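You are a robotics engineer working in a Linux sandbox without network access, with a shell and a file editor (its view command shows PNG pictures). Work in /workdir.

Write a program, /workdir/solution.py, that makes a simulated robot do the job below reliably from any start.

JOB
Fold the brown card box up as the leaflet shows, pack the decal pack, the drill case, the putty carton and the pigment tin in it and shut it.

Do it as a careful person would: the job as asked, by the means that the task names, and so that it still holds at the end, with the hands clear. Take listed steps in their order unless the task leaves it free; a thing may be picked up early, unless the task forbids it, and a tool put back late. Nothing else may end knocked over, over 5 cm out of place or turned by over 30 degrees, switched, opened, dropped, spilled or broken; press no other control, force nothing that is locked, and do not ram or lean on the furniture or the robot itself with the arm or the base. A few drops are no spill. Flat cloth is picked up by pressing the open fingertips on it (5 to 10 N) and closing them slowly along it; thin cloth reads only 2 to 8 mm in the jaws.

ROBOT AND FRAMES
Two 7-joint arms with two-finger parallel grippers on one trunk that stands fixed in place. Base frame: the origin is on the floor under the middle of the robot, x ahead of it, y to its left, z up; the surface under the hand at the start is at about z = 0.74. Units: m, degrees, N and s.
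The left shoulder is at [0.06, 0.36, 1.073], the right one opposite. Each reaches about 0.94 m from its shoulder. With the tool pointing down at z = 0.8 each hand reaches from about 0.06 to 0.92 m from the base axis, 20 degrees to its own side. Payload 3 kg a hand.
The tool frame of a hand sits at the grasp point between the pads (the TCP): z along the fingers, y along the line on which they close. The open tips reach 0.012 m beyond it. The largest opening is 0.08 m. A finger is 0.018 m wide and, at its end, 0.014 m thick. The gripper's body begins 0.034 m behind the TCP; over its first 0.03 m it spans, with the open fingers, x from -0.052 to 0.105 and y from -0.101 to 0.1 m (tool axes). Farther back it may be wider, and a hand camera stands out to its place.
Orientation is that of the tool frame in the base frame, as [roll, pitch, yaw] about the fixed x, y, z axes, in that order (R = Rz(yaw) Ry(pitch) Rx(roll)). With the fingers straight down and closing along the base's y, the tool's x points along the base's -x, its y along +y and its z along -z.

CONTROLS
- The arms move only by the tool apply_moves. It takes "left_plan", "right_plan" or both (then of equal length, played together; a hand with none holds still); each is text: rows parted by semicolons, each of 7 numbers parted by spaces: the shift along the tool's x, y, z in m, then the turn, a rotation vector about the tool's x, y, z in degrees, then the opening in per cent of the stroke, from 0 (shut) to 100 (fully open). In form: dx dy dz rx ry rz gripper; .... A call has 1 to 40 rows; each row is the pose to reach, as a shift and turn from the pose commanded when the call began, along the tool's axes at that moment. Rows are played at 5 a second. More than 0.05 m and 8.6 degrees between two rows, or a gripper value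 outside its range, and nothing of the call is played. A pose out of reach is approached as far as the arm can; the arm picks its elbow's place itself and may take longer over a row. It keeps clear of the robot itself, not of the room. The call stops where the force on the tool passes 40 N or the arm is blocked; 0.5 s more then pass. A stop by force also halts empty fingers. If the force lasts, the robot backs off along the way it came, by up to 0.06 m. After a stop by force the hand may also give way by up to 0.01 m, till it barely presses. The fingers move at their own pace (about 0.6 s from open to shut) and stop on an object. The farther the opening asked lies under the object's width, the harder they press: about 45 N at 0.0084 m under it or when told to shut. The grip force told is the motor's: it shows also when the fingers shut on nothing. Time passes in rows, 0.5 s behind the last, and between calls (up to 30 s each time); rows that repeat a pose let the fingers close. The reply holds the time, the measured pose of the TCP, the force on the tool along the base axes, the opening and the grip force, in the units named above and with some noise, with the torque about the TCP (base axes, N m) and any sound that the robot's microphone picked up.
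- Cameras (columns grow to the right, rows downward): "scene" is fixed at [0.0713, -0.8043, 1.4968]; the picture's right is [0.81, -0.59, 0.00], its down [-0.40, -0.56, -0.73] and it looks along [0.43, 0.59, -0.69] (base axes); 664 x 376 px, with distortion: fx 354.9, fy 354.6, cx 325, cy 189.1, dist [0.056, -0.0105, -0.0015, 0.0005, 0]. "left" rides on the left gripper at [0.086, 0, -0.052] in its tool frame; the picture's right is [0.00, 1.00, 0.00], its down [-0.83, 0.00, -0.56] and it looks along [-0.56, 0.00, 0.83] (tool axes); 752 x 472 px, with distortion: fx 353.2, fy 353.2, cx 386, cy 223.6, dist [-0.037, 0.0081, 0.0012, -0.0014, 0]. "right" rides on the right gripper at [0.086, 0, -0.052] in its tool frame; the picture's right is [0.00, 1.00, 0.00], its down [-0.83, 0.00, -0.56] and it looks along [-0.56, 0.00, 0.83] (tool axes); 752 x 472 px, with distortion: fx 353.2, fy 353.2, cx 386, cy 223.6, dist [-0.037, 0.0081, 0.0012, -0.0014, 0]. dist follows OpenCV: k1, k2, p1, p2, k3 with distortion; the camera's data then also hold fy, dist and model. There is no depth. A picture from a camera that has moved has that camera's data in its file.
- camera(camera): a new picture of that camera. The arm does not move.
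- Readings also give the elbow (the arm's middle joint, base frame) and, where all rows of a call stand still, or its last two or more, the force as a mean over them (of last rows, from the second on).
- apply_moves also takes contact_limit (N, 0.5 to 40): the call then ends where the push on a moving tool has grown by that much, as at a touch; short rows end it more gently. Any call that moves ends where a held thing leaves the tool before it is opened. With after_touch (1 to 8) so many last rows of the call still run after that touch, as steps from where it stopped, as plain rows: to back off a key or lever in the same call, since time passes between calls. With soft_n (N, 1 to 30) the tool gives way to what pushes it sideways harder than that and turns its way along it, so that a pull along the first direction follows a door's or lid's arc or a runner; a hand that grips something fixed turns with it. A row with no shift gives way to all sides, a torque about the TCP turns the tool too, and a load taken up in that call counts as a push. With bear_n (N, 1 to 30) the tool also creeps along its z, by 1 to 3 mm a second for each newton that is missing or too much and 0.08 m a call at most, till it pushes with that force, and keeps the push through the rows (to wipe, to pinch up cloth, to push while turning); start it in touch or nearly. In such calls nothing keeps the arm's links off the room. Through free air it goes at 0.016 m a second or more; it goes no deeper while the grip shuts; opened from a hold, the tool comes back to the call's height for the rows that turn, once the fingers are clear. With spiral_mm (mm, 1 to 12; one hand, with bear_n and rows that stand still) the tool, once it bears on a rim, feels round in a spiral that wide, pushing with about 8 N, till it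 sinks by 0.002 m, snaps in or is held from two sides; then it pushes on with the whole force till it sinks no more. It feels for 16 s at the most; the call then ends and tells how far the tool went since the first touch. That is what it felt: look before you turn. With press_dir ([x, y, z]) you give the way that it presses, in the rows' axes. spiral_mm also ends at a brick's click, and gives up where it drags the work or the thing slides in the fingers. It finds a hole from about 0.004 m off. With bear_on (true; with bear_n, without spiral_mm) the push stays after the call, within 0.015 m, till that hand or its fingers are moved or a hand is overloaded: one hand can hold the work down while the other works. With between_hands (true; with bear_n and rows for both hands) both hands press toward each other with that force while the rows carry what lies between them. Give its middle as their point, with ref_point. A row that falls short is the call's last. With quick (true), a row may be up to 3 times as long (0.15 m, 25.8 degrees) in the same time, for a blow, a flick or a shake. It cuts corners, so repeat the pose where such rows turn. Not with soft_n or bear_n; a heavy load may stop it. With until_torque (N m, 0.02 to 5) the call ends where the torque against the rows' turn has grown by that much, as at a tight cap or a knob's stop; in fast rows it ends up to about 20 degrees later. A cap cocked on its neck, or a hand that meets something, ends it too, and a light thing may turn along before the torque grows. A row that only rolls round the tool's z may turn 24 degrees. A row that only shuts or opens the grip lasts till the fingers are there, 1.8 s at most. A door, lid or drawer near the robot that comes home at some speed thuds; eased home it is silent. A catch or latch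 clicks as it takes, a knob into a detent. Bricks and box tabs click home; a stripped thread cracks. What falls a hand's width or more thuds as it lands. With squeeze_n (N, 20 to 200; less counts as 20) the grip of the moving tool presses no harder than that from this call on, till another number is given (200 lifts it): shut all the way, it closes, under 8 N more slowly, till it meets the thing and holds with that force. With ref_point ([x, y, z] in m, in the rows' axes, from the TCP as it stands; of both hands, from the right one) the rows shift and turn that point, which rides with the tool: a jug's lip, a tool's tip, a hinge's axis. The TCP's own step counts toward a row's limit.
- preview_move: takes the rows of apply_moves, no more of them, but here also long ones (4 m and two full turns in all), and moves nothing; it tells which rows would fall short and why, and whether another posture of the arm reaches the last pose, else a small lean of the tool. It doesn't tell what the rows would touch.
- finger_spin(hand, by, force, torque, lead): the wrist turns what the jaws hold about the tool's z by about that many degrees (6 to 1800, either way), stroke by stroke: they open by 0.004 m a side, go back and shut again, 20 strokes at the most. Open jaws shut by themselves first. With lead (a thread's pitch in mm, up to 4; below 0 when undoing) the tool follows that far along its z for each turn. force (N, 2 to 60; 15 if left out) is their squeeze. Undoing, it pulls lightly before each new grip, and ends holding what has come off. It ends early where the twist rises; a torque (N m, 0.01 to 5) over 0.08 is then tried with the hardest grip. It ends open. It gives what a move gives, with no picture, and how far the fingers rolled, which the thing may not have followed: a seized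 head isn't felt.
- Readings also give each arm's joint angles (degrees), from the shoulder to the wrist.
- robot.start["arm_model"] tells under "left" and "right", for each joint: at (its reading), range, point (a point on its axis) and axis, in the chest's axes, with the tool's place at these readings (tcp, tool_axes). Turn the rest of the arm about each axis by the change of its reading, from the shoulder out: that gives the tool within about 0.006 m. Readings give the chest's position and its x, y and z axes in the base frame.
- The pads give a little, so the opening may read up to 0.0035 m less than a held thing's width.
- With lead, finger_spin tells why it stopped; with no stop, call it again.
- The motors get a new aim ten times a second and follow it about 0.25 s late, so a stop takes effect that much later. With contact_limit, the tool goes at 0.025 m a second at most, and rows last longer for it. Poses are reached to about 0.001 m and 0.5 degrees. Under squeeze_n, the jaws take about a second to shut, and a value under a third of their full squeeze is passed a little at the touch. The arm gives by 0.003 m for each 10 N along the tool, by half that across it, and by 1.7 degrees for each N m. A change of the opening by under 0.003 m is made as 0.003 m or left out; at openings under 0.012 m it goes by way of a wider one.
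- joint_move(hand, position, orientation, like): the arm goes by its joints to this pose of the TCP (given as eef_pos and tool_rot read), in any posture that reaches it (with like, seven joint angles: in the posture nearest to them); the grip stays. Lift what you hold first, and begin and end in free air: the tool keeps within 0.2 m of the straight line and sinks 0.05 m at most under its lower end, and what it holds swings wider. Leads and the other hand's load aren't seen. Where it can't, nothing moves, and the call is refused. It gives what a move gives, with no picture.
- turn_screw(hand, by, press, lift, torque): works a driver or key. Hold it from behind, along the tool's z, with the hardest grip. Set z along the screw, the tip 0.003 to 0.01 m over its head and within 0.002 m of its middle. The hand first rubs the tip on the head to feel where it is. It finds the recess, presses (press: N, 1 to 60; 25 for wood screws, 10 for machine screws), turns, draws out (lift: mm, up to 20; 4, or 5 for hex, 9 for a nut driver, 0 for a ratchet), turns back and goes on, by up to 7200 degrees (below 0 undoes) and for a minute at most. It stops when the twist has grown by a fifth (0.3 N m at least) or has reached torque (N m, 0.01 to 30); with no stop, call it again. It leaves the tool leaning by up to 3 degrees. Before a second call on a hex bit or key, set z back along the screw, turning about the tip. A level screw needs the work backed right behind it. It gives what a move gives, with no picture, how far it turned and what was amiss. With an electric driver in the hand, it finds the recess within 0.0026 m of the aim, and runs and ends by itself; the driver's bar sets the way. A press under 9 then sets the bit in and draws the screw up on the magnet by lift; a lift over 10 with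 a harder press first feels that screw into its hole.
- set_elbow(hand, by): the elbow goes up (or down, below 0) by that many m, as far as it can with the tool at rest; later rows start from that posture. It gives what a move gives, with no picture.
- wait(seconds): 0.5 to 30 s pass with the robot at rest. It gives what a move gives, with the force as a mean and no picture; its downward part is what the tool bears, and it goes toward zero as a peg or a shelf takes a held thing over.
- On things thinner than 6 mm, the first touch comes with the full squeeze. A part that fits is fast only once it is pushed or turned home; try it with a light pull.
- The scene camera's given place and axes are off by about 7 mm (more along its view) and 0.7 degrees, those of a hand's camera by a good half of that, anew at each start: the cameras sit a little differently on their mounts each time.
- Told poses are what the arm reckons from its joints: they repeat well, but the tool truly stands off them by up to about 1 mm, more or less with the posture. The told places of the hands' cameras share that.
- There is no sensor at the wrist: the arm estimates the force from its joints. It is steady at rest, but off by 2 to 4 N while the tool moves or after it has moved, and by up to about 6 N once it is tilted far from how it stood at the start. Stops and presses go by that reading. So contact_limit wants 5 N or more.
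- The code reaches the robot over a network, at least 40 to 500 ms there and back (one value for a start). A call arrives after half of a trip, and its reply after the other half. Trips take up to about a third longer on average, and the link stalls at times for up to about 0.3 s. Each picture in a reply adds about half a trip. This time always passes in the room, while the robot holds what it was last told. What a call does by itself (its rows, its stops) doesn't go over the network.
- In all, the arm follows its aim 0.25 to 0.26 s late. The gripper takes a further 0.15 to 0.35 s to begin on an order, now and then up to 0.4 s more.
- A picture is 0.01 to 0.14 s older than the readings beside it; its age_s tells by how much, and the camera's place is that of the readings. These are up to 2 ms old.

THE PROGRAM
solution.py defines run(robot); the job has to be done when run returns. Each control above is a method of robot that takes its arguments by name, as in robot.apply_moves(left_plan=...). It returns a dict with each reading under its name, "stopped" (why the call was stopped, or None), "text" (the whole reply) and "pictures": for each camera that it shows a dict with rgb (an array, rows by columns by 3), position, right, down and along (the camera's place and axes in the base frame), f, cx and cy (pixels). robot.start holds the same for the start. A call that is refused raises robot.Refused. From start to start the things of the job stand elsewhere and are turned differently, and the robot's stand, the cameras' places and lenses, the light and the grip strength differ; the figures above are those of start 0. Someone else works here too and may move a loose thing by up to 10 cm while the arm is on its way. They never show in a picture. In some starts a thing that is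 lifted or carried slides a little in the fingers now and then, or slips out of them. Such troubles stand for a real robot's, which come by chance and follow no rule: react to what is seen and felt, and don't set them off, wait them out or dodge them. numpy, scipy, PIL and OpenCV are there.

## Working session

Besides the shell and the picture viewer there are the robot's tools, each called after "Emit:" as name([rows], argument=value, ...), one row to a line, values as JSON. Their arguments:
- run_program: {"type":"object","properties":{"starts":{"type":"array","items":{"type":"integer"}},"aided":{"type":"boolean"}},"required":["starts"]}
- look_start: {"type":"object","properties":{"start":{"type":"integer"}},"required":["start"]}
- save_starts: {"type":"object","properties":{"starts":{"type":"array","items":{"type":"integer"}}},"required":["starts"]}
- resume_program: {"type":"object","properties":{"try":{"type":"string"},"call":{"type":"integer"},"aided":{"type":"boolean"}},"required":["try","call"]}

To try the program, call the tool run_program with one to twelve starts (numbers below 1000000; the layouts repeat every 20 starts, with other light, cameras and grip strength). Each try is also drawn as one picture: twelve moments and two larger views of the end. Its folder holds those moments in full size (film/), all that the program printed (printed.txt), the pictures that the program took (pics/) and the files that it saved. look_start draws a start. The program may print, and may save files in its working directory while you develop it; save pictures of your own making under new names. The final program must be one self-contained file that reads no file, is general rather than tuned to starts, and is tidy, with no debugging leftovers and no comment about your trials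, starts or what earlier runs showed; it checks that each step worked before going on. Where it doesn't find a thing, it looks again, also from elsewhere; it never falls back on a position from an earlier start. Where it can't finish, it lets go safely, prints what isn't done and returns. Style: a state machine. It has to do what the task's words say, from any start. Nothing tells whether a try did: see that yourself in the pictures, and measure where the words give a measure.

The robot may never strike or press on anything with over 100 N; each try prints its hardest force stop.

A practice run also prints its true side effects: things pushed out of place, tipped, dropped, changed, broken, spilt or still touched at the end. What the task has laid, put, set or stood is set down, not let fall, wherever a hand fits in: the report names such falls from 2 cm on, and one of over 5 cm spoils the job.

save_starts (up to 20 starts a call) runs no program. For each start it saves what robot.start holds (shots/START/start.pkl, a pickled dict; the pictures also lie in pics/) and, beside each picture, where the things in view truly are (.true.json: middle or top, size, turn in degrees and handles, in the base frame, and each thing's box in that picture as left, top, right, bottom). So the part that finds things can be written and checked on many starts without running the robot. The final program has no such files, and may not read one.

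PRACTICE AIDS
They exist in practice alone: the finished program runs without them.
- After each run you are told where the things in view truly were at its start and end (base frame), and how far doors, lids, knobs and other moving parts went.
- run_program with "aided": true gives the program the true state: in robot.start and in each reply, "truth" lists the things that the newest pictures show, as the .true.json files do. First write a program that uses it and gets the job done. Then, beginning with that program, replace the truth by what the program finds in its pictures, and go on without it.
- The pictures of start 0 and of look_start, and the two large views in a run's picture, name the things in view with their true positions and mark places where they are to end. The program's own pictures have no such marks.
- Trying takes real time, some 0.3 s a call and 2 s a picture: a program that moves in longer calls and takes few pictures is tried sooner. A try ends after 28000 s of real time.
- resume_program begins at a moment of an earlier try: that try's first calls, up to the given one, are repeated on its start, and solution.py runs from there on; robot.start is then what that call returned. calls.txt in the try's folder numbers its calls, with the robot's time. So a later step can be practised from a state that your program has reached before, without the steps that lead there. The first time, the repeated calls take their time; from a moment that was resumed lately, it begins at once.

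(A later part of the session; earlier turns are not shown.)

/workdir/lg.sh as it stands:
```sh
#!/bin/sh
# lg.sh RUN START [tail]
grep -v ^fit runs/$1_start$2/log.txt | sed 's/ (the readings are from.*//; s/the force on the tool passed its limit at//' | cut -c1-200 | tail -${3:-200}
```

Emit:
run_program(starts=[21,38], aided=true)

```text
start 21: the program ran to its end; ended at 46 s after 22 calls; force stops 0; side effects: none; picture: runs/066_start21/film.png
truly, at the start (base frame, m): brown card box middle [0.464, -0.259, 0.741], turned -153.0 degrees; decal pack middle [0.507, 0.065, 0.756], turned -101.0 degrees; brown card box inside top [0.465, -0.261, 0.743], turned -153.0 degrees; drill case middle [0.439, 0.033, 0.756], turned -92.0 degrees; putty carton middle [0.574, 0.047, 0.757], turned -94.0 degrees; pigment tin middle [0.392, 0.105, 0.757], turned -97.0 degrees; brown card box left back ear middle [0.613, -0.294, 0.741], turned to 0.0 degrees (shut 90.0, open 0.0); brown card box back wall middle [0.508, -0.347, 0.741], turned to -0.0 degrees (shut 90.0, open 0.0); brown card box left lid wing middle [0.646, -0.385, 0.741], turned to 0.0 degrees (shut 90.0, open 0.0); box leaflet middle [0.791, -0.256, 0.873], turned -83.0 degrees; brown card box lid middle [0.549, -0.43, 0.741], turned to 0.0 degrees (shut 90.0, open 0.0); brown card box left side middle [0.57, -0.206, 0.741], turned to -0.0 degrees (shut 90.0, open 0.0); brown card box lid flap middle [0.589, -0.509, 0.741], turned to 0.0 degrees (shut 90.0, open 0.0); brown card box right back ear middle [0.402, -0.399, 0.741], turned to 0.0 degrees (shut 90.0, open 0.0); brown card box right lid wing middle [0.455, -0.481, 0.741], turned to 0.0 degrees (shut 90.0, open 0.0);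 supplies board middle [0.482, 0.058, 0.744], turned -97.0 degrees
truly, at the end (base frame, m): brown card box middle [0.466, -0.259, 0.742], turned -153.0 degrees; decal pack middle [0.507, 0.065, 0.756], turned -101.0 degrees; brown card box inside top [0.467, -0.26, 0.743], turned -153.0 degrees; drill case middle [0.439, 0.033, 0.756], turned -92.0 degrees; putty carton middle [0.574, 0.047, 0.757], turned -94.0 degrees; pigment tin middle [0.392, 0.105, 0.757], turned -97.0 degrees; brown card box right side middle [0.383, -0.301, 0.768], turned to 86.5 degrees (shut 90.0, open 0.0); brown card box right front ear middle [0.332, -0.219, 0.768], turned to -15.5 degrees (shut 90.0, open 0.0); brown card box front wall middle [0.421, -0.171, 0.742], turned to 0.0 degrees (shut 90.0, open 0.0); brown card box right back ear middle [0.42, -0.391, 0.767], turned to -15.7 degrees (shut 90.0, open 0.0); brown card box wall top middle [0.407, -0.145, 0.742], turned to -0.4 degrees (shut 90.0, open 0.0); brown card box inner wall middle [0.394, -0.119, 0.742], turned to 0.4 degrees (shut 90.0, open 0.0); brown card box back wall middle [0.511, -0.346, 0.742], turned to 0.0 degrees (shut 90.0, open 0.0); brown card box left front ear middle [0.526, -0.118, 0.742], turned to 0.0 degrees (shut 90.0, open 0.0); brown card box left side middle [0.571, -0.205, 0.742], turned to 0.0 degrees (shut 90.0, open 0.0); brown card box left back ear middle [0.616, -0.291, 0.742], turned to 0.0 degrees (shut 90.0, open 0.0)
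truly, parts that move: brown card box left back ear turns from 90 (shut) to 0 (open) degrees: 0 at the start, 0 to 0 on the way, 0 at the end; brown card box back wall turns from 90 (shut) to 0 (open) degrees: -0 at the start, -0 to -0 on the way, 0 at the end; brown card box left lid wing turns from 90 (shut) to 0 (open) degrees: 0 at the start, 0 to 0 on the way, 0 at the end; brown card box lid turns from 90 (shut) to 0 (open) degrees: 0 at the start, 0 to 0 on the way, 0 at the end; brown card box left side turns from 90 (shut) to 0 (open) degrees: -0 at the start, -0 to -0 on the way, 0 at the end; brown card box lid flap turns from 90 (shut) to 0 (open) degrees: 0 at the start, 0 to 0 on the way, 0 at the end; brown card box right back ear turns from 90 (shut) to 0 (open) degrees: 0 at the start, -39.7 to 0 on the way, -15.7 at the end; brown card box right lid wing turns from 90 (shut) to 0 (open) degrees: 0 at the start, 0 to 0 on the way, 0 at the end
a move ended early (out of reach)

start 38: the program ran to its end; ended at 48 s after 30 calls; force stops 1, the hardest at 40 N; side effects: swap box lid is still touched; picture: runs/066_start38/film.png
truly, at the start (base frame, m): brown card box middle [0.689, -0.217, 0.741], turned 145.0 degrees; decal pack middle [0.635, 0.142, 0.756], turned 171.0 degrees; brown card box inside top [0.688, -0.218, 0.743], turned 145.0 degrees; drill case middle [0.6, 0.209, 0.756], turned -180.0 degrees; putty carton middle [0.619, 0.075, 0.757], turned 178.0 degrees; pigment tin middle [0.67, 0.259, 0.757], turned 175.0 degrees; supplies board middle [0.627, 0.167, 0.744], turned 175.0 degrees; brown card box right back ear middle [0.537, -0.229, 0.741], turned to 0.0 degrees (shut 90.0, open 0.0); brown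 card box right side middle [0.593, -0.149, 0.741], turned to 0.0 degrees (shut 90.0, open 0.0); brown card box back wall middle [0.633, -0.297, 0.741], turned to -0.0 degrees (shut 90.0, open 0.0); brown card box right lid wing middle [0.49, -0.314, 0.741], turned to 0.0 degrees (shut 90.0, open 0.0); brown card box right front ear middle [0.649, -0.069, 0.741], turned to -0.0 degrees (shut 90.0, open 0.0); brown card box lid middle [0.579, -0.373, 0.741], turned to -0.0 degrees (shut 90.0, open 0.0); brown card box front wall middle [0.746, -0.137, 0.741], turned to -0.0 degrees (shut 90.0, open 0.0); brown card box wall top middle [0.763, -0.112, 0.741], turned to -0.0 degrees (shut 90.0, open 0.0); brown card box left back ear middle [0.73, -0.365, 0.741], turned to 0.0 degrees (shut 90.0, open 0.0)
truly, at the end (base frame, m): brown card box middle [0.715, -0.248, 0.742], turned 136.0 degrees; brown card box inside top [0.714, -0.25, 0.743], turned 136.0 degrees; brown card box back wall middle [0.648, -0.32, 0.742], turned to -0.0 degrees (shut 90.0, open 0.0); brown card box lid middle [0.584, -0.387, 0.741], turned to 0.0 degrees (shut 90.0, open 0.0); brown card box right side middle [0.63, -0.167, 0.742], turned to 1.3 degrees (shut 90.0, open 0.0); brown card box right back ear middle [0.563, -0.238, 0.742], turned to 0.2 degrees (shut 90.0, open 0.0); brown card box right lid wing middle [0.504, -0.315, 0.742], turned to 0.3 degrees (shut 90.0, open 0.0); brown card box left lid wing middle [0.659, -0.463, 0.742], turned to 0.2 degrees (shut 90.0, open 0.0); brown card box left back ear middle [0.734, -0.4, 0.742], turned to 0.1 degrees (shut 90.0, open 0.0); brown card box right front ear middle [0.697, -0.096, 0.742], turned to 0.3 degrees (shut 90.0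, open 0.0); brown card box lid flap middle [0.522, -0.451, 0.742], turned to 0.1 degrees (shut 90.0, open 0.0); brown card box front wall middle [0.783, -0.177, 0.742], turned to 0.1 degrees (shut 90.0, open 0.0); brown card box left side middle [0.801, -0.33, 0.742], turned to 0.2 degrees (shut 90.0, open 0.0); brown card box wall top middle [0.804, -0.156, 0.742], turned to -0.0 degrees (shut 90.0, open 0.0); brown card box inner wall middle [0.824, -0.134, 0.742], turned to -0.0 degrees (shut 90.0, open 0.0); brown card box left front ear middle [0.868, -0.259, 0.742], turned to 0.2 degrees (shut 90.0, open 0.0)
truly, parts that move: brown card box right back ear turns from 90 (shut) to 0 (open) degrees: 0 at the start, 0 to 0.2 on the way, 0.2 at the end; brown card box right side turns from 90 (shut) to 0 (open) degrees: 0 at the start, 0 to 1.3 on the way, 1.3 at the end; brown card box back wall turns from 90 (shut) to 0 (open) degrees: -0 at the start, -0.1 to 0.1 on the way, -0 at the end; brown card box right lid wing turns from 90 (shut) to 0 (open) degrees: 0 at the start, 0 to 0.3 on the way, 0.3 at the end; brown card box right front ear turns from 90 (shut) to 0 (open) degrees: -0 at the start, -0 to 0.3 on the way, 0.3 at the end; brown card box lid turns from 90 (shut) to 0 (open) degrees: -0 at the start, -0.1 to 0.1 on the way, 0 at the end; brown card box front wall turns from 90 (shut) to 0 (open) degrees: -0 at the start, -0 to 0.2 on the way, 0.1 at the end; brown card box wall top turns from 90 (shut) to 0 (open) degrees: -0 at the start, -0 to -0 on the way, -0 at the end
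right side
```

```bash
cd /workdir; for k in 21 38; do echo == $k; ./lg.sh 066 $k 60; done
```

```text
== 21
coarse 0.9550306
#3 2s survey l[-275 -344 461] g80 F[-1 1 -2] r[-97 14 460] g80 F[2 -1 0] | box [-3.3 -0.1 0.6] 
#6 12s close right 1 l[5 -165 170] g80 F[-1 0 0] r[53 70 191] g80 F[2 0 0] | box [0.9 0.2 0.3] 
#10 18s held l[-1 -137 5] g80 F[0 -10 25]
#12 24s lag -0.4 table 1.0 r[113 -26 3] g80 F[0 1 10]
#13 26s pressed pad 0.2 -0.4 r[105 -26 2] g80 F[14 2 20]
#14 30s raised back 4.1 r[102 -26 19] g68 F[16 0 16] S+=36 | box [-0.4 0.6 0.6] 
#15 31s loose r[111 -26 5] g80 F[2 1 -1] S+=13
#17 41s held l[-2 -135 4] g80 F[-2 -5 23] r[18 -26 30] g80 F[8 0 17] S+=152 eb+=-40 ef+=-39 | box [-2.1 1.5 1. ] 
#19 42s right side r[68 -26 82] g80 F[1 0 -2] S+=86 eb+=-16 ef+=-16
place side wall 470 -280 186
   >> 20 ['left hand out of reach, approached as far as the arm can: row 6 (row 6: the arm would meet the other arm; short by 0.015 m and 0.0']
a move ended early (out of reach)
#20 45s trouble l[0 -138 156] g80 F[-1 -1 -1] | box [0.8 -0.5 -0. ] 
== 38
coarse 0.88496333
#3 2s survey l[338 -238 460] g80 F[1 -1 -1] r[105 88 459] g80 F[2 -2 -2] | box [4. -0.7 0.4] 
#6 12s close left 1 l[48 -71 190] g80 F[0 -1 -1] r[-1 165 170] g80 F[1 -2 -2] | box [1.4 -0.8 -0.1] 
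#10 18s held r[0 136 5] g80 F[6 2 26]
#12 22s lag 0.4 table 1.6 l[110 25 3] g80 F[1 -2 8]
#13 24s pressed pad -3.3 0.1 l[101 24 3] g80 F[15 -5 13] r[-3 136 5] g80 F[-1 1 24] | box [-3.2 -1.4 -0.9] 
   >> 14 ['stopped in row 2 (left hand):  40 N
a move ended early (stopped in row 2 (left hand):  40 N
#16 27s right side l[99 24 72] g66 F[0 0 -2] r[-6 137 6] g80 F[-1 0 5] | box [-8.7 -0.4 -1.6] 
#18 30s lag -0.7 table 1.9 l[113 26 4] g80 F[2 -1 6] | box [0. -0. -0.1] 
#19 33s pressed pad -4.1 -0.6 l[100 24 2] g80 F[7 -1 11] | box [-4.1 1.4 -1.1] 
   >> 20 ['left hand out of reach, approached as far as the arm can: row 8 (row 8: the arm would meet the other arm; short by 0.005 m and 5.0']
a move ended early (out of reach)
#22 38s right side l[98 25 68] g65 F[1 -1 -2] | box [-22.3 6.9 -5.1] 
#24 41s lag -2.2 table 1.8 l[114 25 3] g80 F[6 -1 15] | box [-0.2 0. -0.1] 
#25 44s pressed pad -4.7 0.4 l[100 25 3] g80 F[13 -1 21] | box [-4.6 1. -1. ] 
   >> 26 ['left hand out of reach, approached as far as the arm can: row 4 (row 4: the arm would meet the other arm; short by 0.003 m and 1.0']
a move ended early (out of reach)
#28 47s right side l[102 25 59] g66 F[0 0 -1] | box [-7.3 1.8 -1.7] 
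right side
#28 47s trouble | box [0. 0. 0.] 
```

```bash
cd /workdir; ls; wc -l src/*.py e20.py; cat src/a_motion.py
```

```text
cloud.pkl
e1.py
e10.py
e11.py
e12.py
e13.py
e14.py
e15.py
e16.py
e17.py
e2.py
e20.py
e21.py
e22.py
e23.py
e3.py
e4.py
e5.py
e6.py
e7.py
e8.py
e9.py
g1.py
g2.py
kin.py
layouts.pkl
lg.sh
lib.py
map.py
mk.sh
mock.py
off.py
old_c_fold.py
pair.py
pics
runs
sheet.py
shots
solution.py
src
start0
t1.py
t2.py
t3.py
t4.py
t5.py
t6.py
t7.py
t8.py
v
vis.py
  165 src/a_motion.py
  194 src/b_view.py
  311 src/c_fold.py
   96 src/d_job.py
   68 src/dev.py
  135 e20.py
  969 total
import re
from itertools import product

import cv2
import numpy as np
from scipy.ndimage import distance_transform_edt, gaussian_filter1d, map_coordinates
from scipy.spatial.transform import Rotation
from scipy.stats import theilslopes

HANDS = ("left", "right")
OTHER = {"left": "right", "right": "left"}
TABLE = 740.0                   # all lengths are in mm, all angles in degrees


class Trouble(Exception):
    """A step did not work."""


def unit(v):
    v = np.asarray(v, float)
    return v / np.linalg.norm(v)


def cos(a):
    return np.cos(np.radians(a))


def sin(a):
    return np.sin(np.radians(a))


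def turn(vector):
    """The rotation matrix of a rotation vector."""
    return Rotation.from_rotvec(np.asarray(vector, float), degrees=True).as_matrix()


def turn_of(matrix):
    return Rotation.from_matrix(matrix).as_rotvec(degrees=True)


def wrap(angle, period=360.0):
    return (angle + period / 2) % period - period / 2


class Way:
    """A pose of the TCP to pass, with the opening, the length of the rows to it and a pause."""

    def __init__(self, point, axes, gap=None, step=45.0, rest=0):
        self.point, self.axes, self.gap, self.step, self.rest = point, axes, gap, step, rest


class Frame:
    """A place and a heading on the table top."""

    def __init__(self, x, y, yaw):
        self.x, self.y, self.yaw = x, y, yaw
        self.origin = np.array([x, y, TABLE])
        self.axes = turn((0, 0, yaw))

    def to_base(self, points):
        return self.origin + np.asarray(points, float) @ self.axes.T

    def from_base(self, points):
        return (np.asarray(points, float) - self.origin) @ self.axes

    def way(self, point, camera, lean=(0, 0), off=(0, 0), **how):
        """The way that brings a spot of the fingertips' plane to a point of this frame.

        camera: the side that the hand's camera is on; lean: how far the hand leans toward x and y;
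        off: the spot, from the middle between the tips.
        """
        x = unit((camera[0], camera[1], 0))
        z = np.array([0, 0, -1.0])
        tilt = turn((-lean[1], lean[0], 0))
        tcp = np.asarray(point, float) + tilt @ (-off[0], -off[1], 12)
        return Way(self.to_base(tcp), self.axes @ tilt @ np.stack([x, np.cross(z, x), z], 1), **how)


class Arms:
    """Turns ways into rows and keeps track of the poses commanded."""

    def __init__(self, robot):
        self.robot = robot
        self.reading = robot.start
        self.aim = {hand: self.pose(hand) for hand in HANDS}
        self.asked = {hand: min(80.0, self.gap(hand)) for hand in HANDS}
        self.heard = ""

    def pose(self, hand):
        angles = self.reading[hand + "_tool_rot"]
        return (1000 * np.array(self.reading[hand + "_eef_pos"]),
                Rotation.from_euler("xyz", angles, degrees=True).as_matrix())

    def tip(self, hand):
        point, axes = self.pose(hand)
        return point + 12 * axes[:, 2]

    def gap(self, hand):
        return 1000 * self.reading[hand + "_finger_gap"]

    def force(self, hand):
        return np.array(self.reading[hand + "_ft_force"])

    def rows(self, hand, ways):
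        point, axes = self.aim[hand]
        gap, rows = self.asked[hand], []
        for way in ways:
            gap = gap if way.gap is None else way.gap
            swing = turn_of(axes.T @ way.axes)
            n = max(1, int(np.ceil(max(np.linalg.norm(way.point - point) / way.step,
                                       np.linalg.norm(swing) / 8.3) - 1e-6)))
            rows += [(point + (way.point - point) * k / n, axes @ turn(swing * k / n), gap)
                     for k in range(1, n + 1)]
            rows += rows[-1:] * way.rest
            point, axes = way.point, way.axes
        return rows

    def plan(self, hand, rows):
        point, axes = self.aim[hand]
        return ";".join("%.5f %.5f %.5f %.3f %.3f %.3f %.1f"
                        % (*(axes.T @ (p - point) / 1000), *turn_of(axes.T @ r), gap / 0.8)
                        for p, r, gap in rows)

    def move(self, left=(), right=(), carrying=False, **options):
        """Plays the ways of one hand or of both; raises Trouble where they are cut short.

        Card that slides out from between the fingers also ends a call; the rest is then played.
        """
        rows = {hand: self.rows(hand, ways) for hand, ways in zip(HANDS, (left, right)) if ways}
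        self.heard = ""
        while any(rows.values()):
            count = min(40, max(map(len, rows.values())))
            part = {hand: (rows[hand] + (rows[hand][-1:] or [self.at(hand)]) * count)[:count] for hand in rows}
            self.reading = self.robot.apply_moves(
                **{hand + "_plan": self.plan(hand, part[hand]) for hand in part}, **options)
            self.heard += self.reading["text"]
            stop = self.reading["stopped"] or ("out of reach" in self.reading["text"] and "out of reach")
            if stop:
                row = re.search(r"row (\d+).*left the tool", stop)
                done = min(count, int(row.group(1))) if row else count
                rest = {hand: self.at(hand) for hand in HANDS} | {hand: part[hand][done - 1] for hand in part}
                self.asked = {hand: rest[hand][2] for hand in HANDS}
                self.settle(*HANDS)
                if carrying or not row:
                    raise Trouble("a move ended early (%s)" % stop.split(";")[0])
                rows = {hand: self.rows(hand, [Way(*rest[hand], step=4)]) + rows.get(hand, [])[done:] for hand in HANDS}
                continue
            for hand in part:
                self.aim[hand], self.asked[hand] = part[hand][-1][:2], part[hand][-1][2]
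                rows[hand] = rows[hand][count:]

    def at(self, hand):
        return (*self.aim[hand], self.asked[hand])

    def settle(self, *hands):
        """Takes the measured poses of free hands as the commanded ones."""
        for hand in hands:
            self.aim[hand] = self.pose(hand)

    def shifted(self, hand, by, **how):
        point, axes = self.aim[hand]
        return Way(point + np.asarray(by, float), axes, **how)

    def wait(self, seconds):
        self.reading = self.robot.wait(seconds=seconds)
```

```bash
cd /workdir; cat src/c_fold.py
```

```text
OUTWARD = {"left": -1, "right": 1}      # each hand's side of the box, along the box's y


def end_of(hand, yaw):
    """The end of the box that lies on this hand's side: -1 for the front, 1 for the lid."""
    return OUTWARD[hand] * (1 if cos(yaw) < 0 else -1)


class Folder:
    """The hand movements that fold the card. All places are in the frame of the box."""

    def __init__(self, arms):
        self.arms = arms
        self.move = arms.move
        self.box = None

    # Holding and sliding the flat card

    def hover(self, hand, height=70, out=145, **how):
        end = end_of(hand, self.box.yaw)
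        return self.box.way((0, end * out, height), (0, end), (0, end * 15), (0, end * 9), gap=80, **how)

    def hold(self, hand, out=145, force=27):
        """Sets both open fingertips on the card and bears on it."""
        idle, height = self.arms.force(hand)[2], 3 - 0.38 * force
        self.move(**{hand: [self.hover(hand, z, out, step=step) for z, step in ((22, 45), (6, 8), (2, 1.4), (height, 3))]})
        for _ in range(3):
            missing = force - (self.arms.force(hand)[2] - idle)
            if abs(missing) < 4:
                return
            height -= np.clip(0.38 * missing, -4, 3)
            self.move(**{hand: [self.hover(hand, height, out, step=1.5)]})
        raise Trouble("the %s hand does not bear on the card" % hand)

    def let_go(self, hand, height=70):
        rise = height - self.box.from_base(self.arms.aim[hand][0])[2] + 12
        return [self.arms.shifted(hand, (0, 0, 16), step=8), self.arms.shifted(hand, (0, 0, max(rise, 16)))]

    def slide(self, hand, side, path, camera):
        """Grips a side wall that stands and takes the card through these frames by it."""
        def at(frame, height, gap, **how):
            return frame.way((side * 92, 0, height), (0, camera), gap=gap, **how)

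        self.move(**{hand: [at(self.box, 100, 50), at(self.box, 28, 50, step=25), at(self.box, 28, 0, rest=2)]}, squeeze_n=40)
        self.note('handle')
        if not 1.0 < self.arms.gap(hand) < 6:
            raise Trouble("the side wall is not in the fingers")
        self.move(**{hand: [at(frame, 30, 0) for frame in [self.box] + path] + [at(path[-1], 28, 0, rest=1)]}, carrying=True)
        self.box = path[-1]
        self.note('slid')
        self.move(**{hand: [at(self.box, 28, 30, rest=1), at(self.box, 110, 30)]}, squeeze_n=200)

    # Getting a flat panel up by its edge

    def pad(self, crease, out, camera):
        """A function that gives the way with the outer pad's lower edge at (s, z) from a crease."""
        crease, out = np.array(crease, float), np.array(out, float)

        def at(s, z, lean=2.2, gap=80, **how):
            return self.box.way((*(crease + s * out), z), camera, lean * out, gap / 2 * out, gap=gap, **how)
        return at

    def raise_edge(self, hand, at, length):
        """Holds the card down with the inner finger and lifts a flat panel by its edge, till it keeps a bend.

        Gives the height to ask for that has the pad clear of the table.
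        """
        def pad_off(s, z):
            (point, axes), way = self.arms.pose(hand), at(s, z)
            edge = np.array([0, np.sign(out @ axes[:, 1]), 0])
            return point + axes @ (edge * self.arms.gap(hand) / 2 + (0, 0, 12)) - way.point - way.axes @ (edge * 40 + (0, 0, 12))

        out, beside = unit(at(1, 0).point - at(0, 0).point), length + 8
        self.move(**{hand: [at(beside, 85), at(beside, 16), at(beside, 4, 3, step=6)]})
        lag, idle = pad_off(beside, 4)[2], self.arms.force(hand)[2]
        self.move(**{hand: [at(beside, -2.8 - lag, 3, step=1.8)]})
        table = max(pad_off(beside, 0)[2], -0.8)
        self.note('lag %.1f table %.1f' % (lag, table))
        if table > 2.6:
            raise Trouble("the pad came down on something")
        clear = table + 0.6 - lag
        low = clear - 7
        self.move(**{hand: [at(beside, clear), at(length - 3, clear, step=2.8), at(length - 3, low, 0.8, step=2.4)]})
        self.note('pressed pad %.1f %.1f' % (pad_off(length, table) @ out, pad_off(length, table)[2]))
        edge = length + np.clip(pad_off(length, table) @ out + 0.5, -3, 3)
        low -= np.clip(0.4 * (17 - self.arms.force(hand)[2] + idle), -2, 3)
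        ways = [at(edge - 4.5, low, 0.8, 76.5, rest=2)]
        for angle, gap in ((2, 76.5), (5, 73), (8, 73), (12, 69.5), (16, 69.5), (20, 66), (25, 66), (30, 66), (35, 66)):
            height = length * sin(angle)
            lean = 0.8 - np.degrees(np.arcsin(height / (gap + 14)))
            ways.append(at(edge - length * (1 - cos(angle)) - 5.5, low + height + angle / 20, lean, gap))
        self.move(**{hand: ways})
        self.note('raised back %.1f' % (pad_off(edge - length * (1 - cos(35)) - 5.5, 0) @ out))
        self.move(**{hand: [at(length * cos(35) - 3, height + 3, lean + 6, 66), at(length - 2, height + 3, lean + 14, 66),
                            at(length + 6, height - 4, 2.2), at(length + 6, clear + 1.5, step=14)]})
        self.note('loose')
        return clear + 1.5

    @staticmethod
    def swing(at, length, angle):
        """The way of a pad that has pushed a panel up to this angle."""
        inner, lean = length - 14, np.interp(angle, (50, 125), (2.2, 14))
        if angle <= 90:
            height = min(length * sin(angle) - 7, inner + 1.5)
            return at(length * cos(angle) + 1.5 * sin(angle) - np.interp(angle, (15, 25, 60), (6, 7, 3)), height, lean)
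        return at(inner * cos(angle) - 1.5 * sin(angle), 1.5 + inner * sin(angle) + 2.5 * cos(angle), lean)

    # The leaflet's steps 2 to 5: the tray

    def side_wall(self, hand, side):
        """Folds a side wall far over, so that it springs back to upright."""
        end = end_of(hand, self.box.yaw)
        at = self.pad((side * 91.5, -25 * end), (side, 0), (0, end))
        low = self.raise_edge(hand, at, 53)
        self.move(**{hand: [at(49, low, step=5)] + [self.swing(at, 53, a) for a in (16, 23, 32, 41, 50, 60, 70, 80, 90, 102, 114, 125)]
                     + [at(-29, 30, 14), at(-35, 23, 14), at(-38, 15, 14)]})
        self.arms.wait(4.5)
        self.note('held')
        self.move(**{hand: [at(-30, 30, 14), at(-12, 42, 12), at(16, 42, 6), at(16, 80)]})

    def ear(self, hand, side):
        """Sweeps an ear round with the inner finger and pinches it toward its side wall."""
        end = OUTWARD[hand]

        def at(x, y, z, gap, **how):
            return self.box.way((side * x, end * y, z), (0, end), gap=gap, **how)

        def on_ear(angle, z, off=1.5, **how):
            out = np.array([side * cos(min(angle + 8, 90)), end * sin(min(angle + 8, 90))])
            corner = (side * (91.5 - 46 * sin(angle) + off * cos(angle)), end * (68.3 + 46 * cos(angle) + off * sin(angle)), z)
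            return self.box.way(corner, out, out * np.interp(angle, (50, 90), (5, 0)),
                                14 * side * end * np.array([-out[1], out[0]]) - 9 * out, gap=0, **how)

        ways = [on_ear(0, 80, 17), on_ear(0, 15, 15), on_ear(0, 15, step=7)]
        ways += [on_ear(angle, np.interp(angle, (50, 90), (15, 20))) for angle in np.linspace(8.2, 90, 11)]
        ways += [at(78, 82, 20, 0), at(84, 82, 20, 48, rest=3), at(84, 70, 20, 48, step=6), at(78, 68, 20, 40, rest=1),
                 at(78, 50, 20, 40, step=9), at(78, 42, 20, 40, step=8), at(82, 40, 20, 15), at(87, 40, 20, 15)]
        self.move(**{hand: ways})
        self.arms.wait(3)
        self.note('pinched')
        self.move(**{hand: [at(85, 40, 20, 34), at(79, 40, 20, 34, rest=1), at(79, 40, 80, 34, step=20)]})

    def front(self, s, z, gap, lean=0, off=0, **how):
        """The left hand's way with a spot of its fingertips s outside the front crease; lean and off count outward."""
        return self.box.way((0, -71.5 - s, z), (1, 0), (0, -lean), (0, -off), gap=gap, **how)

    def front_wall(self):
        """Lifts the inner wall, grips it, swings the front wall up by it and rolls it over once."""
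        at, way = self.pad((0, -71.5), (0, -1), (1, 0)), self.front
        low = self.raise_edge("left", self.pad((0, -128), (0, -1), (1, 0)), 54)
        self.move(left=[at(106, low, step=5)] + [at(*p) for p in ((102.5, 6), (101, 11), (98.5, 18), (95, 29), (88.5, 41), (80, 53), (68, 62), (56, 64))]
                  + [at(57, 45, step=10), at(61, 21, step=10)]
                  + [way(63, 20, gap, 0, gap / 2) for gap in (64, 48, 32, 16)] + [way(55.5, 19, 0, rest=3)])
        self.note('gripped')
        if not 1.0 < self.arms.gap("left") < 6:
            raise Trouble("the inner wall is not in the fingers")
        arc = [way(56.5 * cos(a + 6) - 10.5 * sin(a / 2), 1.5 + 56.5 * sin(a + 6) + 10.5 * cos(a / 2), 0, -a / 2)
               for a in (8, 18, 30, 42, 54, 64)]
        self.move(left=arc)
        self.move(left=[Way(arc[-1].point, arc[-1].axes, 50, rest=2), way(10, 72, 50, 0, 25)]
                  + [way(s, z, 50, 0, 25, step=step) for s, z, step in
                     ((-5, 76, 10), (-19, 73, 10), (-26, 65, 8), (-28, 55, 8), (-27, 48, 8))])
        self.arms.wait(2.5)
        self.note('rolled')
        self.move(left=[way(s, z, 50, 0, 25, step=15) for s, z in ((-25, 70), (-10, 95), (40, 115))])

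    def inner_wall(self):
        """Rolls the inner wall down inside, pinches it to the front wall and presses its tabs home."""
        way = self.front
        self.move(left=[way(72, 115, 46), way(72, 84, 46)]
                  + [way(s, z, 46, step=14) for s, z in ((38, 85), (13, 79), (-4, 68))]
                  + [way(-11, 56, 46, step=8), way(-16, 44, 52, step=7), way(-16, 32, 54, step=7),
                     way(-14, 22, 50, step=5), way(-10, 14, 42, step=5, rest=2)])
        self.note('down')
        self.move(left=[way(-10, 14, 0), way(-6, 14, 0, step=2), way(-3.6, 14, 0, rest=3)], squeeze_n=200)
        self.note('shut')
        clicks = self.arms.heard.count("click")
        self.move(left=[way(-3.6, 14, 0, rest=4), way(-3.6, 10, 0, step=1)], squeeze_n=20)
        for height in (7, 5.5, 4, 2.5):
            clicks += self.arms.heard.count("click")
            self.note('more')
            if clicks >= 2 or self.arms.force("left")[2] > 31:
                break
            self.move(left=[way(-3.6, height, 0, step=1)])
        self.move(left=[way(-3.6, 12, 0, step=3), way(-3.6, 12, 30, rest=3), way(-3.6, 90, 30)])
        return clicks

    # Steps 6 and 7: the lid

    def tray(self, pitch=0, **how):
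        """The left hand's way that holds the front wall, the tray tipped forward on its front edge."""
        return self.front(1.5 - 5.1 * cos(pitch) + 36 * sin(pitch), 5.1 * sin(pitch) + 36 * cos(pitch), 0, pitch, **how)

    def shift_tray(self, place):
        self.box = place
        self.move(left=[self.tray(step=12)])

    def grip_tray(self):
        self.move(left=[self.front(-3.6, 90, 36), self.front(-3.6, 36, 36, step=20), self.tray(rest=1)], squeeze_n=60)
        self.note('tray')
        if not 6 < self.arms.gap("left") < 13:
            raise Trouble("the front wall is not in the fingers")

    def lid_panel(self, crease, out, camera, flat):
        """Folds a wing or the flap: the outer finger gets under it, then the inner one holds the lid down.

        flat: it is pressed flat and so stays upright; else it keeps the spring that holds the lid shut.
        """
        crease, out = np.array(crease, float), np.array(out, float)

        def at(gap, lean, z=-3 if flat else 4.5, **how):
            return self.box.way((*(crease - 60 * out), z), camera, -lean * out, -(gap / 2 + 14) * out, gap=gap, **how)

        def hook(s, z, lean=20, **how):
            return self.box.way((*(crease + s * out), z), camera, lean * out, 40 * out, gap=80, **how)

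        def top(s, z, lean, **how):
            return self.box.way((*(crease + s * out), z), camera, -lean * out, 13 * out, gap=26, **how)

        self.move(left=[self.tray(8, step=2)], right=[hook(50, 100), hook(50, 25), hook(50, 7, step=7), hook(29, 7, step=8)])
        self.move(left=[self.tray(0, step=1.2)], right=[hook(31, 5.5, 14), hook(33, 4, 7), hook(34, 3, 1), at(80, 1, step=3)])
        over = [at(gap, np.interp(gap, (26, 34, 42, 50, 60, 72), (22, 23, 20, 14, 7, 2))) for gap in np.linspace(76.4, 26, 15)]
        if flat:
            self.move(right=over + [top(-22, 15, 14), top(-24, 12, 7), top(-28, 1, 2, step=3)])
            self.arms.wait(3)
            self.note('held')
            self.move(right=[top(-26, 20, 2, step=7), top(-20, 70, 0, step=14)])
        else:
            self.move(right=over[:9] + [at(44, 18.5, rest=2)])
            self.note('held')
            self.move(right=[at(54, 11), at(66, 5), at(78, 2, rest=1), at(78, 0, 70, step=16)])

    def wing(self, side):
        self.lid_panel((side * 87, 215), (side, 0), (0, 1), flat=True)

    def flap(self):
        self.lid_panel((0, 257), (0, 1), (1, 0), flat=False)

    def behind(self, y, z, lean=45, **how):
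        """The right hand's way that leans out behind the lid, the lower edge of its fingertips at (y, z)."""
        return self.box.way((0, y, z), (0, 1), (0, lean), (0, -9), gap=30, **how)

    @staticmethod
    def lid_spot(wall, lid, reach, off):
        """The spot reach along the lid and off its middle plane, for the angles of the back wall and the lid."""
        whole = wall + lid
        return (0, 71.5 + 53.5 * cos(wall) + reach * cos(whole) + off * sin(whole),
                1.5 + 53.5 * sin(wall) + reach * sin(whole) - off * cos(whole))

    def back_wall(self):
        """Tips the tray, gets under the lid and pushes the back wall upright."""
        def on_lid(wall, lid, reach):
            spot = self.lid_spot(wall, lid, reach, 1.5 + 9 * abs(sin(wall + lid + 45)))
            return self.box.way(spot, (0, 1), (0, 45), gap=30, step=20)

        self.move(right=[self.behind(300, 120, 20), self.behind(300, 70)])
        self.move(left=[self.tray(20, step=2.5)])
        self.move(right=[self.behind(208, 70, step=25)])
        self.move(left=[self.tray(0, step=2.5)])
        self.move(right=[on_lid(*pose) for pose in ((31, 19, 100), (42, 28, 100), (52, 36, 100), (60, 30, 65),
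                                                    (70, 24, 35), (80, 20, 15), (91, 18, 8))])
        self.arms.wait(3)
        self.note('held')
        self.move(right=[self.behind(y, z, step=20) for y, z in ((110, 62), (150, 65), (230, 90))] + [self.behind(310, 120)])

    def free_tray(self):
        self.move(left=[self.front(-3.6, 36, 36, rest=2), self.front(-3.6, 110, 36)])

    # Step 8: shutting

    def astride(self, wall, lid, reach, lean=45, **how):
        """The right hand's way with its front finger on the lid's outer face and its rear finger behind the back wall."""
        spot = self.lid_spot(wall, lid, reach, 1.5 + 7 * abs(sin(wall + lid + lean)))
        return self.box.way(spot, (1, 0), (0, lean), (0, -47), gap=80, **how)

    def ahead(self, y, z, off=0, **how):
        """The left hand's way that leans out over the front wall, its fingertips at (y, z)."""
        return self.box.way((0, y, z), (0, -1), (0, -38), (0, off), gap=50, **how)

    def on_flap(self, lid, flap, **how):
        _, y, z = self.lid_spot(90, lid, 132, 0)
        whole = 90 + lid + flap
        return self.ahead(y + 23 * cos(whole) + 1.5 * sin(whole), z + 23 * sin(whole) - 1.5 * cos(whole), 9, **how)

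    def shut(self):
        """The right hand brings the lid over and backs the box; the left one steadies it, then tucks the flap in."""
        ahead, astride = self.ahead, self.astride
        self.move(left=[ahead(-80, 110), ahead(-72, 72), ahead(-72, 59, step=5), ahead(-71, 49, step=2)],
                  right=[astride(34, 0, 210), astride(34, 0, 122), astride(38, 0, 122)])
        self.note('steady')
        self.move(right=[astride(*pose, step=20) for pose in ((45, 2, 118), (60, 6, 108), (75, 10, 96), (84, 20, 85),
                                                              (86, 35, 76), (87, 45, 72))])
        self.note('132')
        self.move(left=[ahead(-73, 59, step=4), ahead(-115, 62, step=16), ahead(-130, 150, step=30)])
        self.move(right=[astride(90, 60, 70, step=10)])
        self.note('150')
        self.move(left=[ahead(-76, 145), self.on_flap(60, 55, step=8)] + [self.on_flap(60, a) for a in (66, 77, 88, 98, 106, 112)])
        self.note('bent')
        self.move(left=[self.on_flap(lid, flap) for lid, flap in ((63, 112), (66, 112), (69, 112), (71, 110), (73, 110))],
                  right=[astride(90, *pose) for pose in ((63, 70.5, 43), (66, 71, 41), (69, 72, 38), (71, 72.5, 36), (73, 73, 35))])
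        self.note('lowered')
        self.move(left=[ahead(-73, 68, step=3), ahead(-97, 72, step=10), ahead(-120, 110)])
        self.move(right=[astride(90, *pose, step=4) for pose in ((80, 78, 27), (92.5, 82, 16))])
        self.arms.wait(2)
        self.note('shut')
        self.move(right=[self.arms.shifted("right", (0, 3, 10), step=3), self.arms.shifted("right", (0, 10, 90), step=25)])

    def note(self, tag):
        self.arms.robot.show(tag, self.arms, self.box)
```

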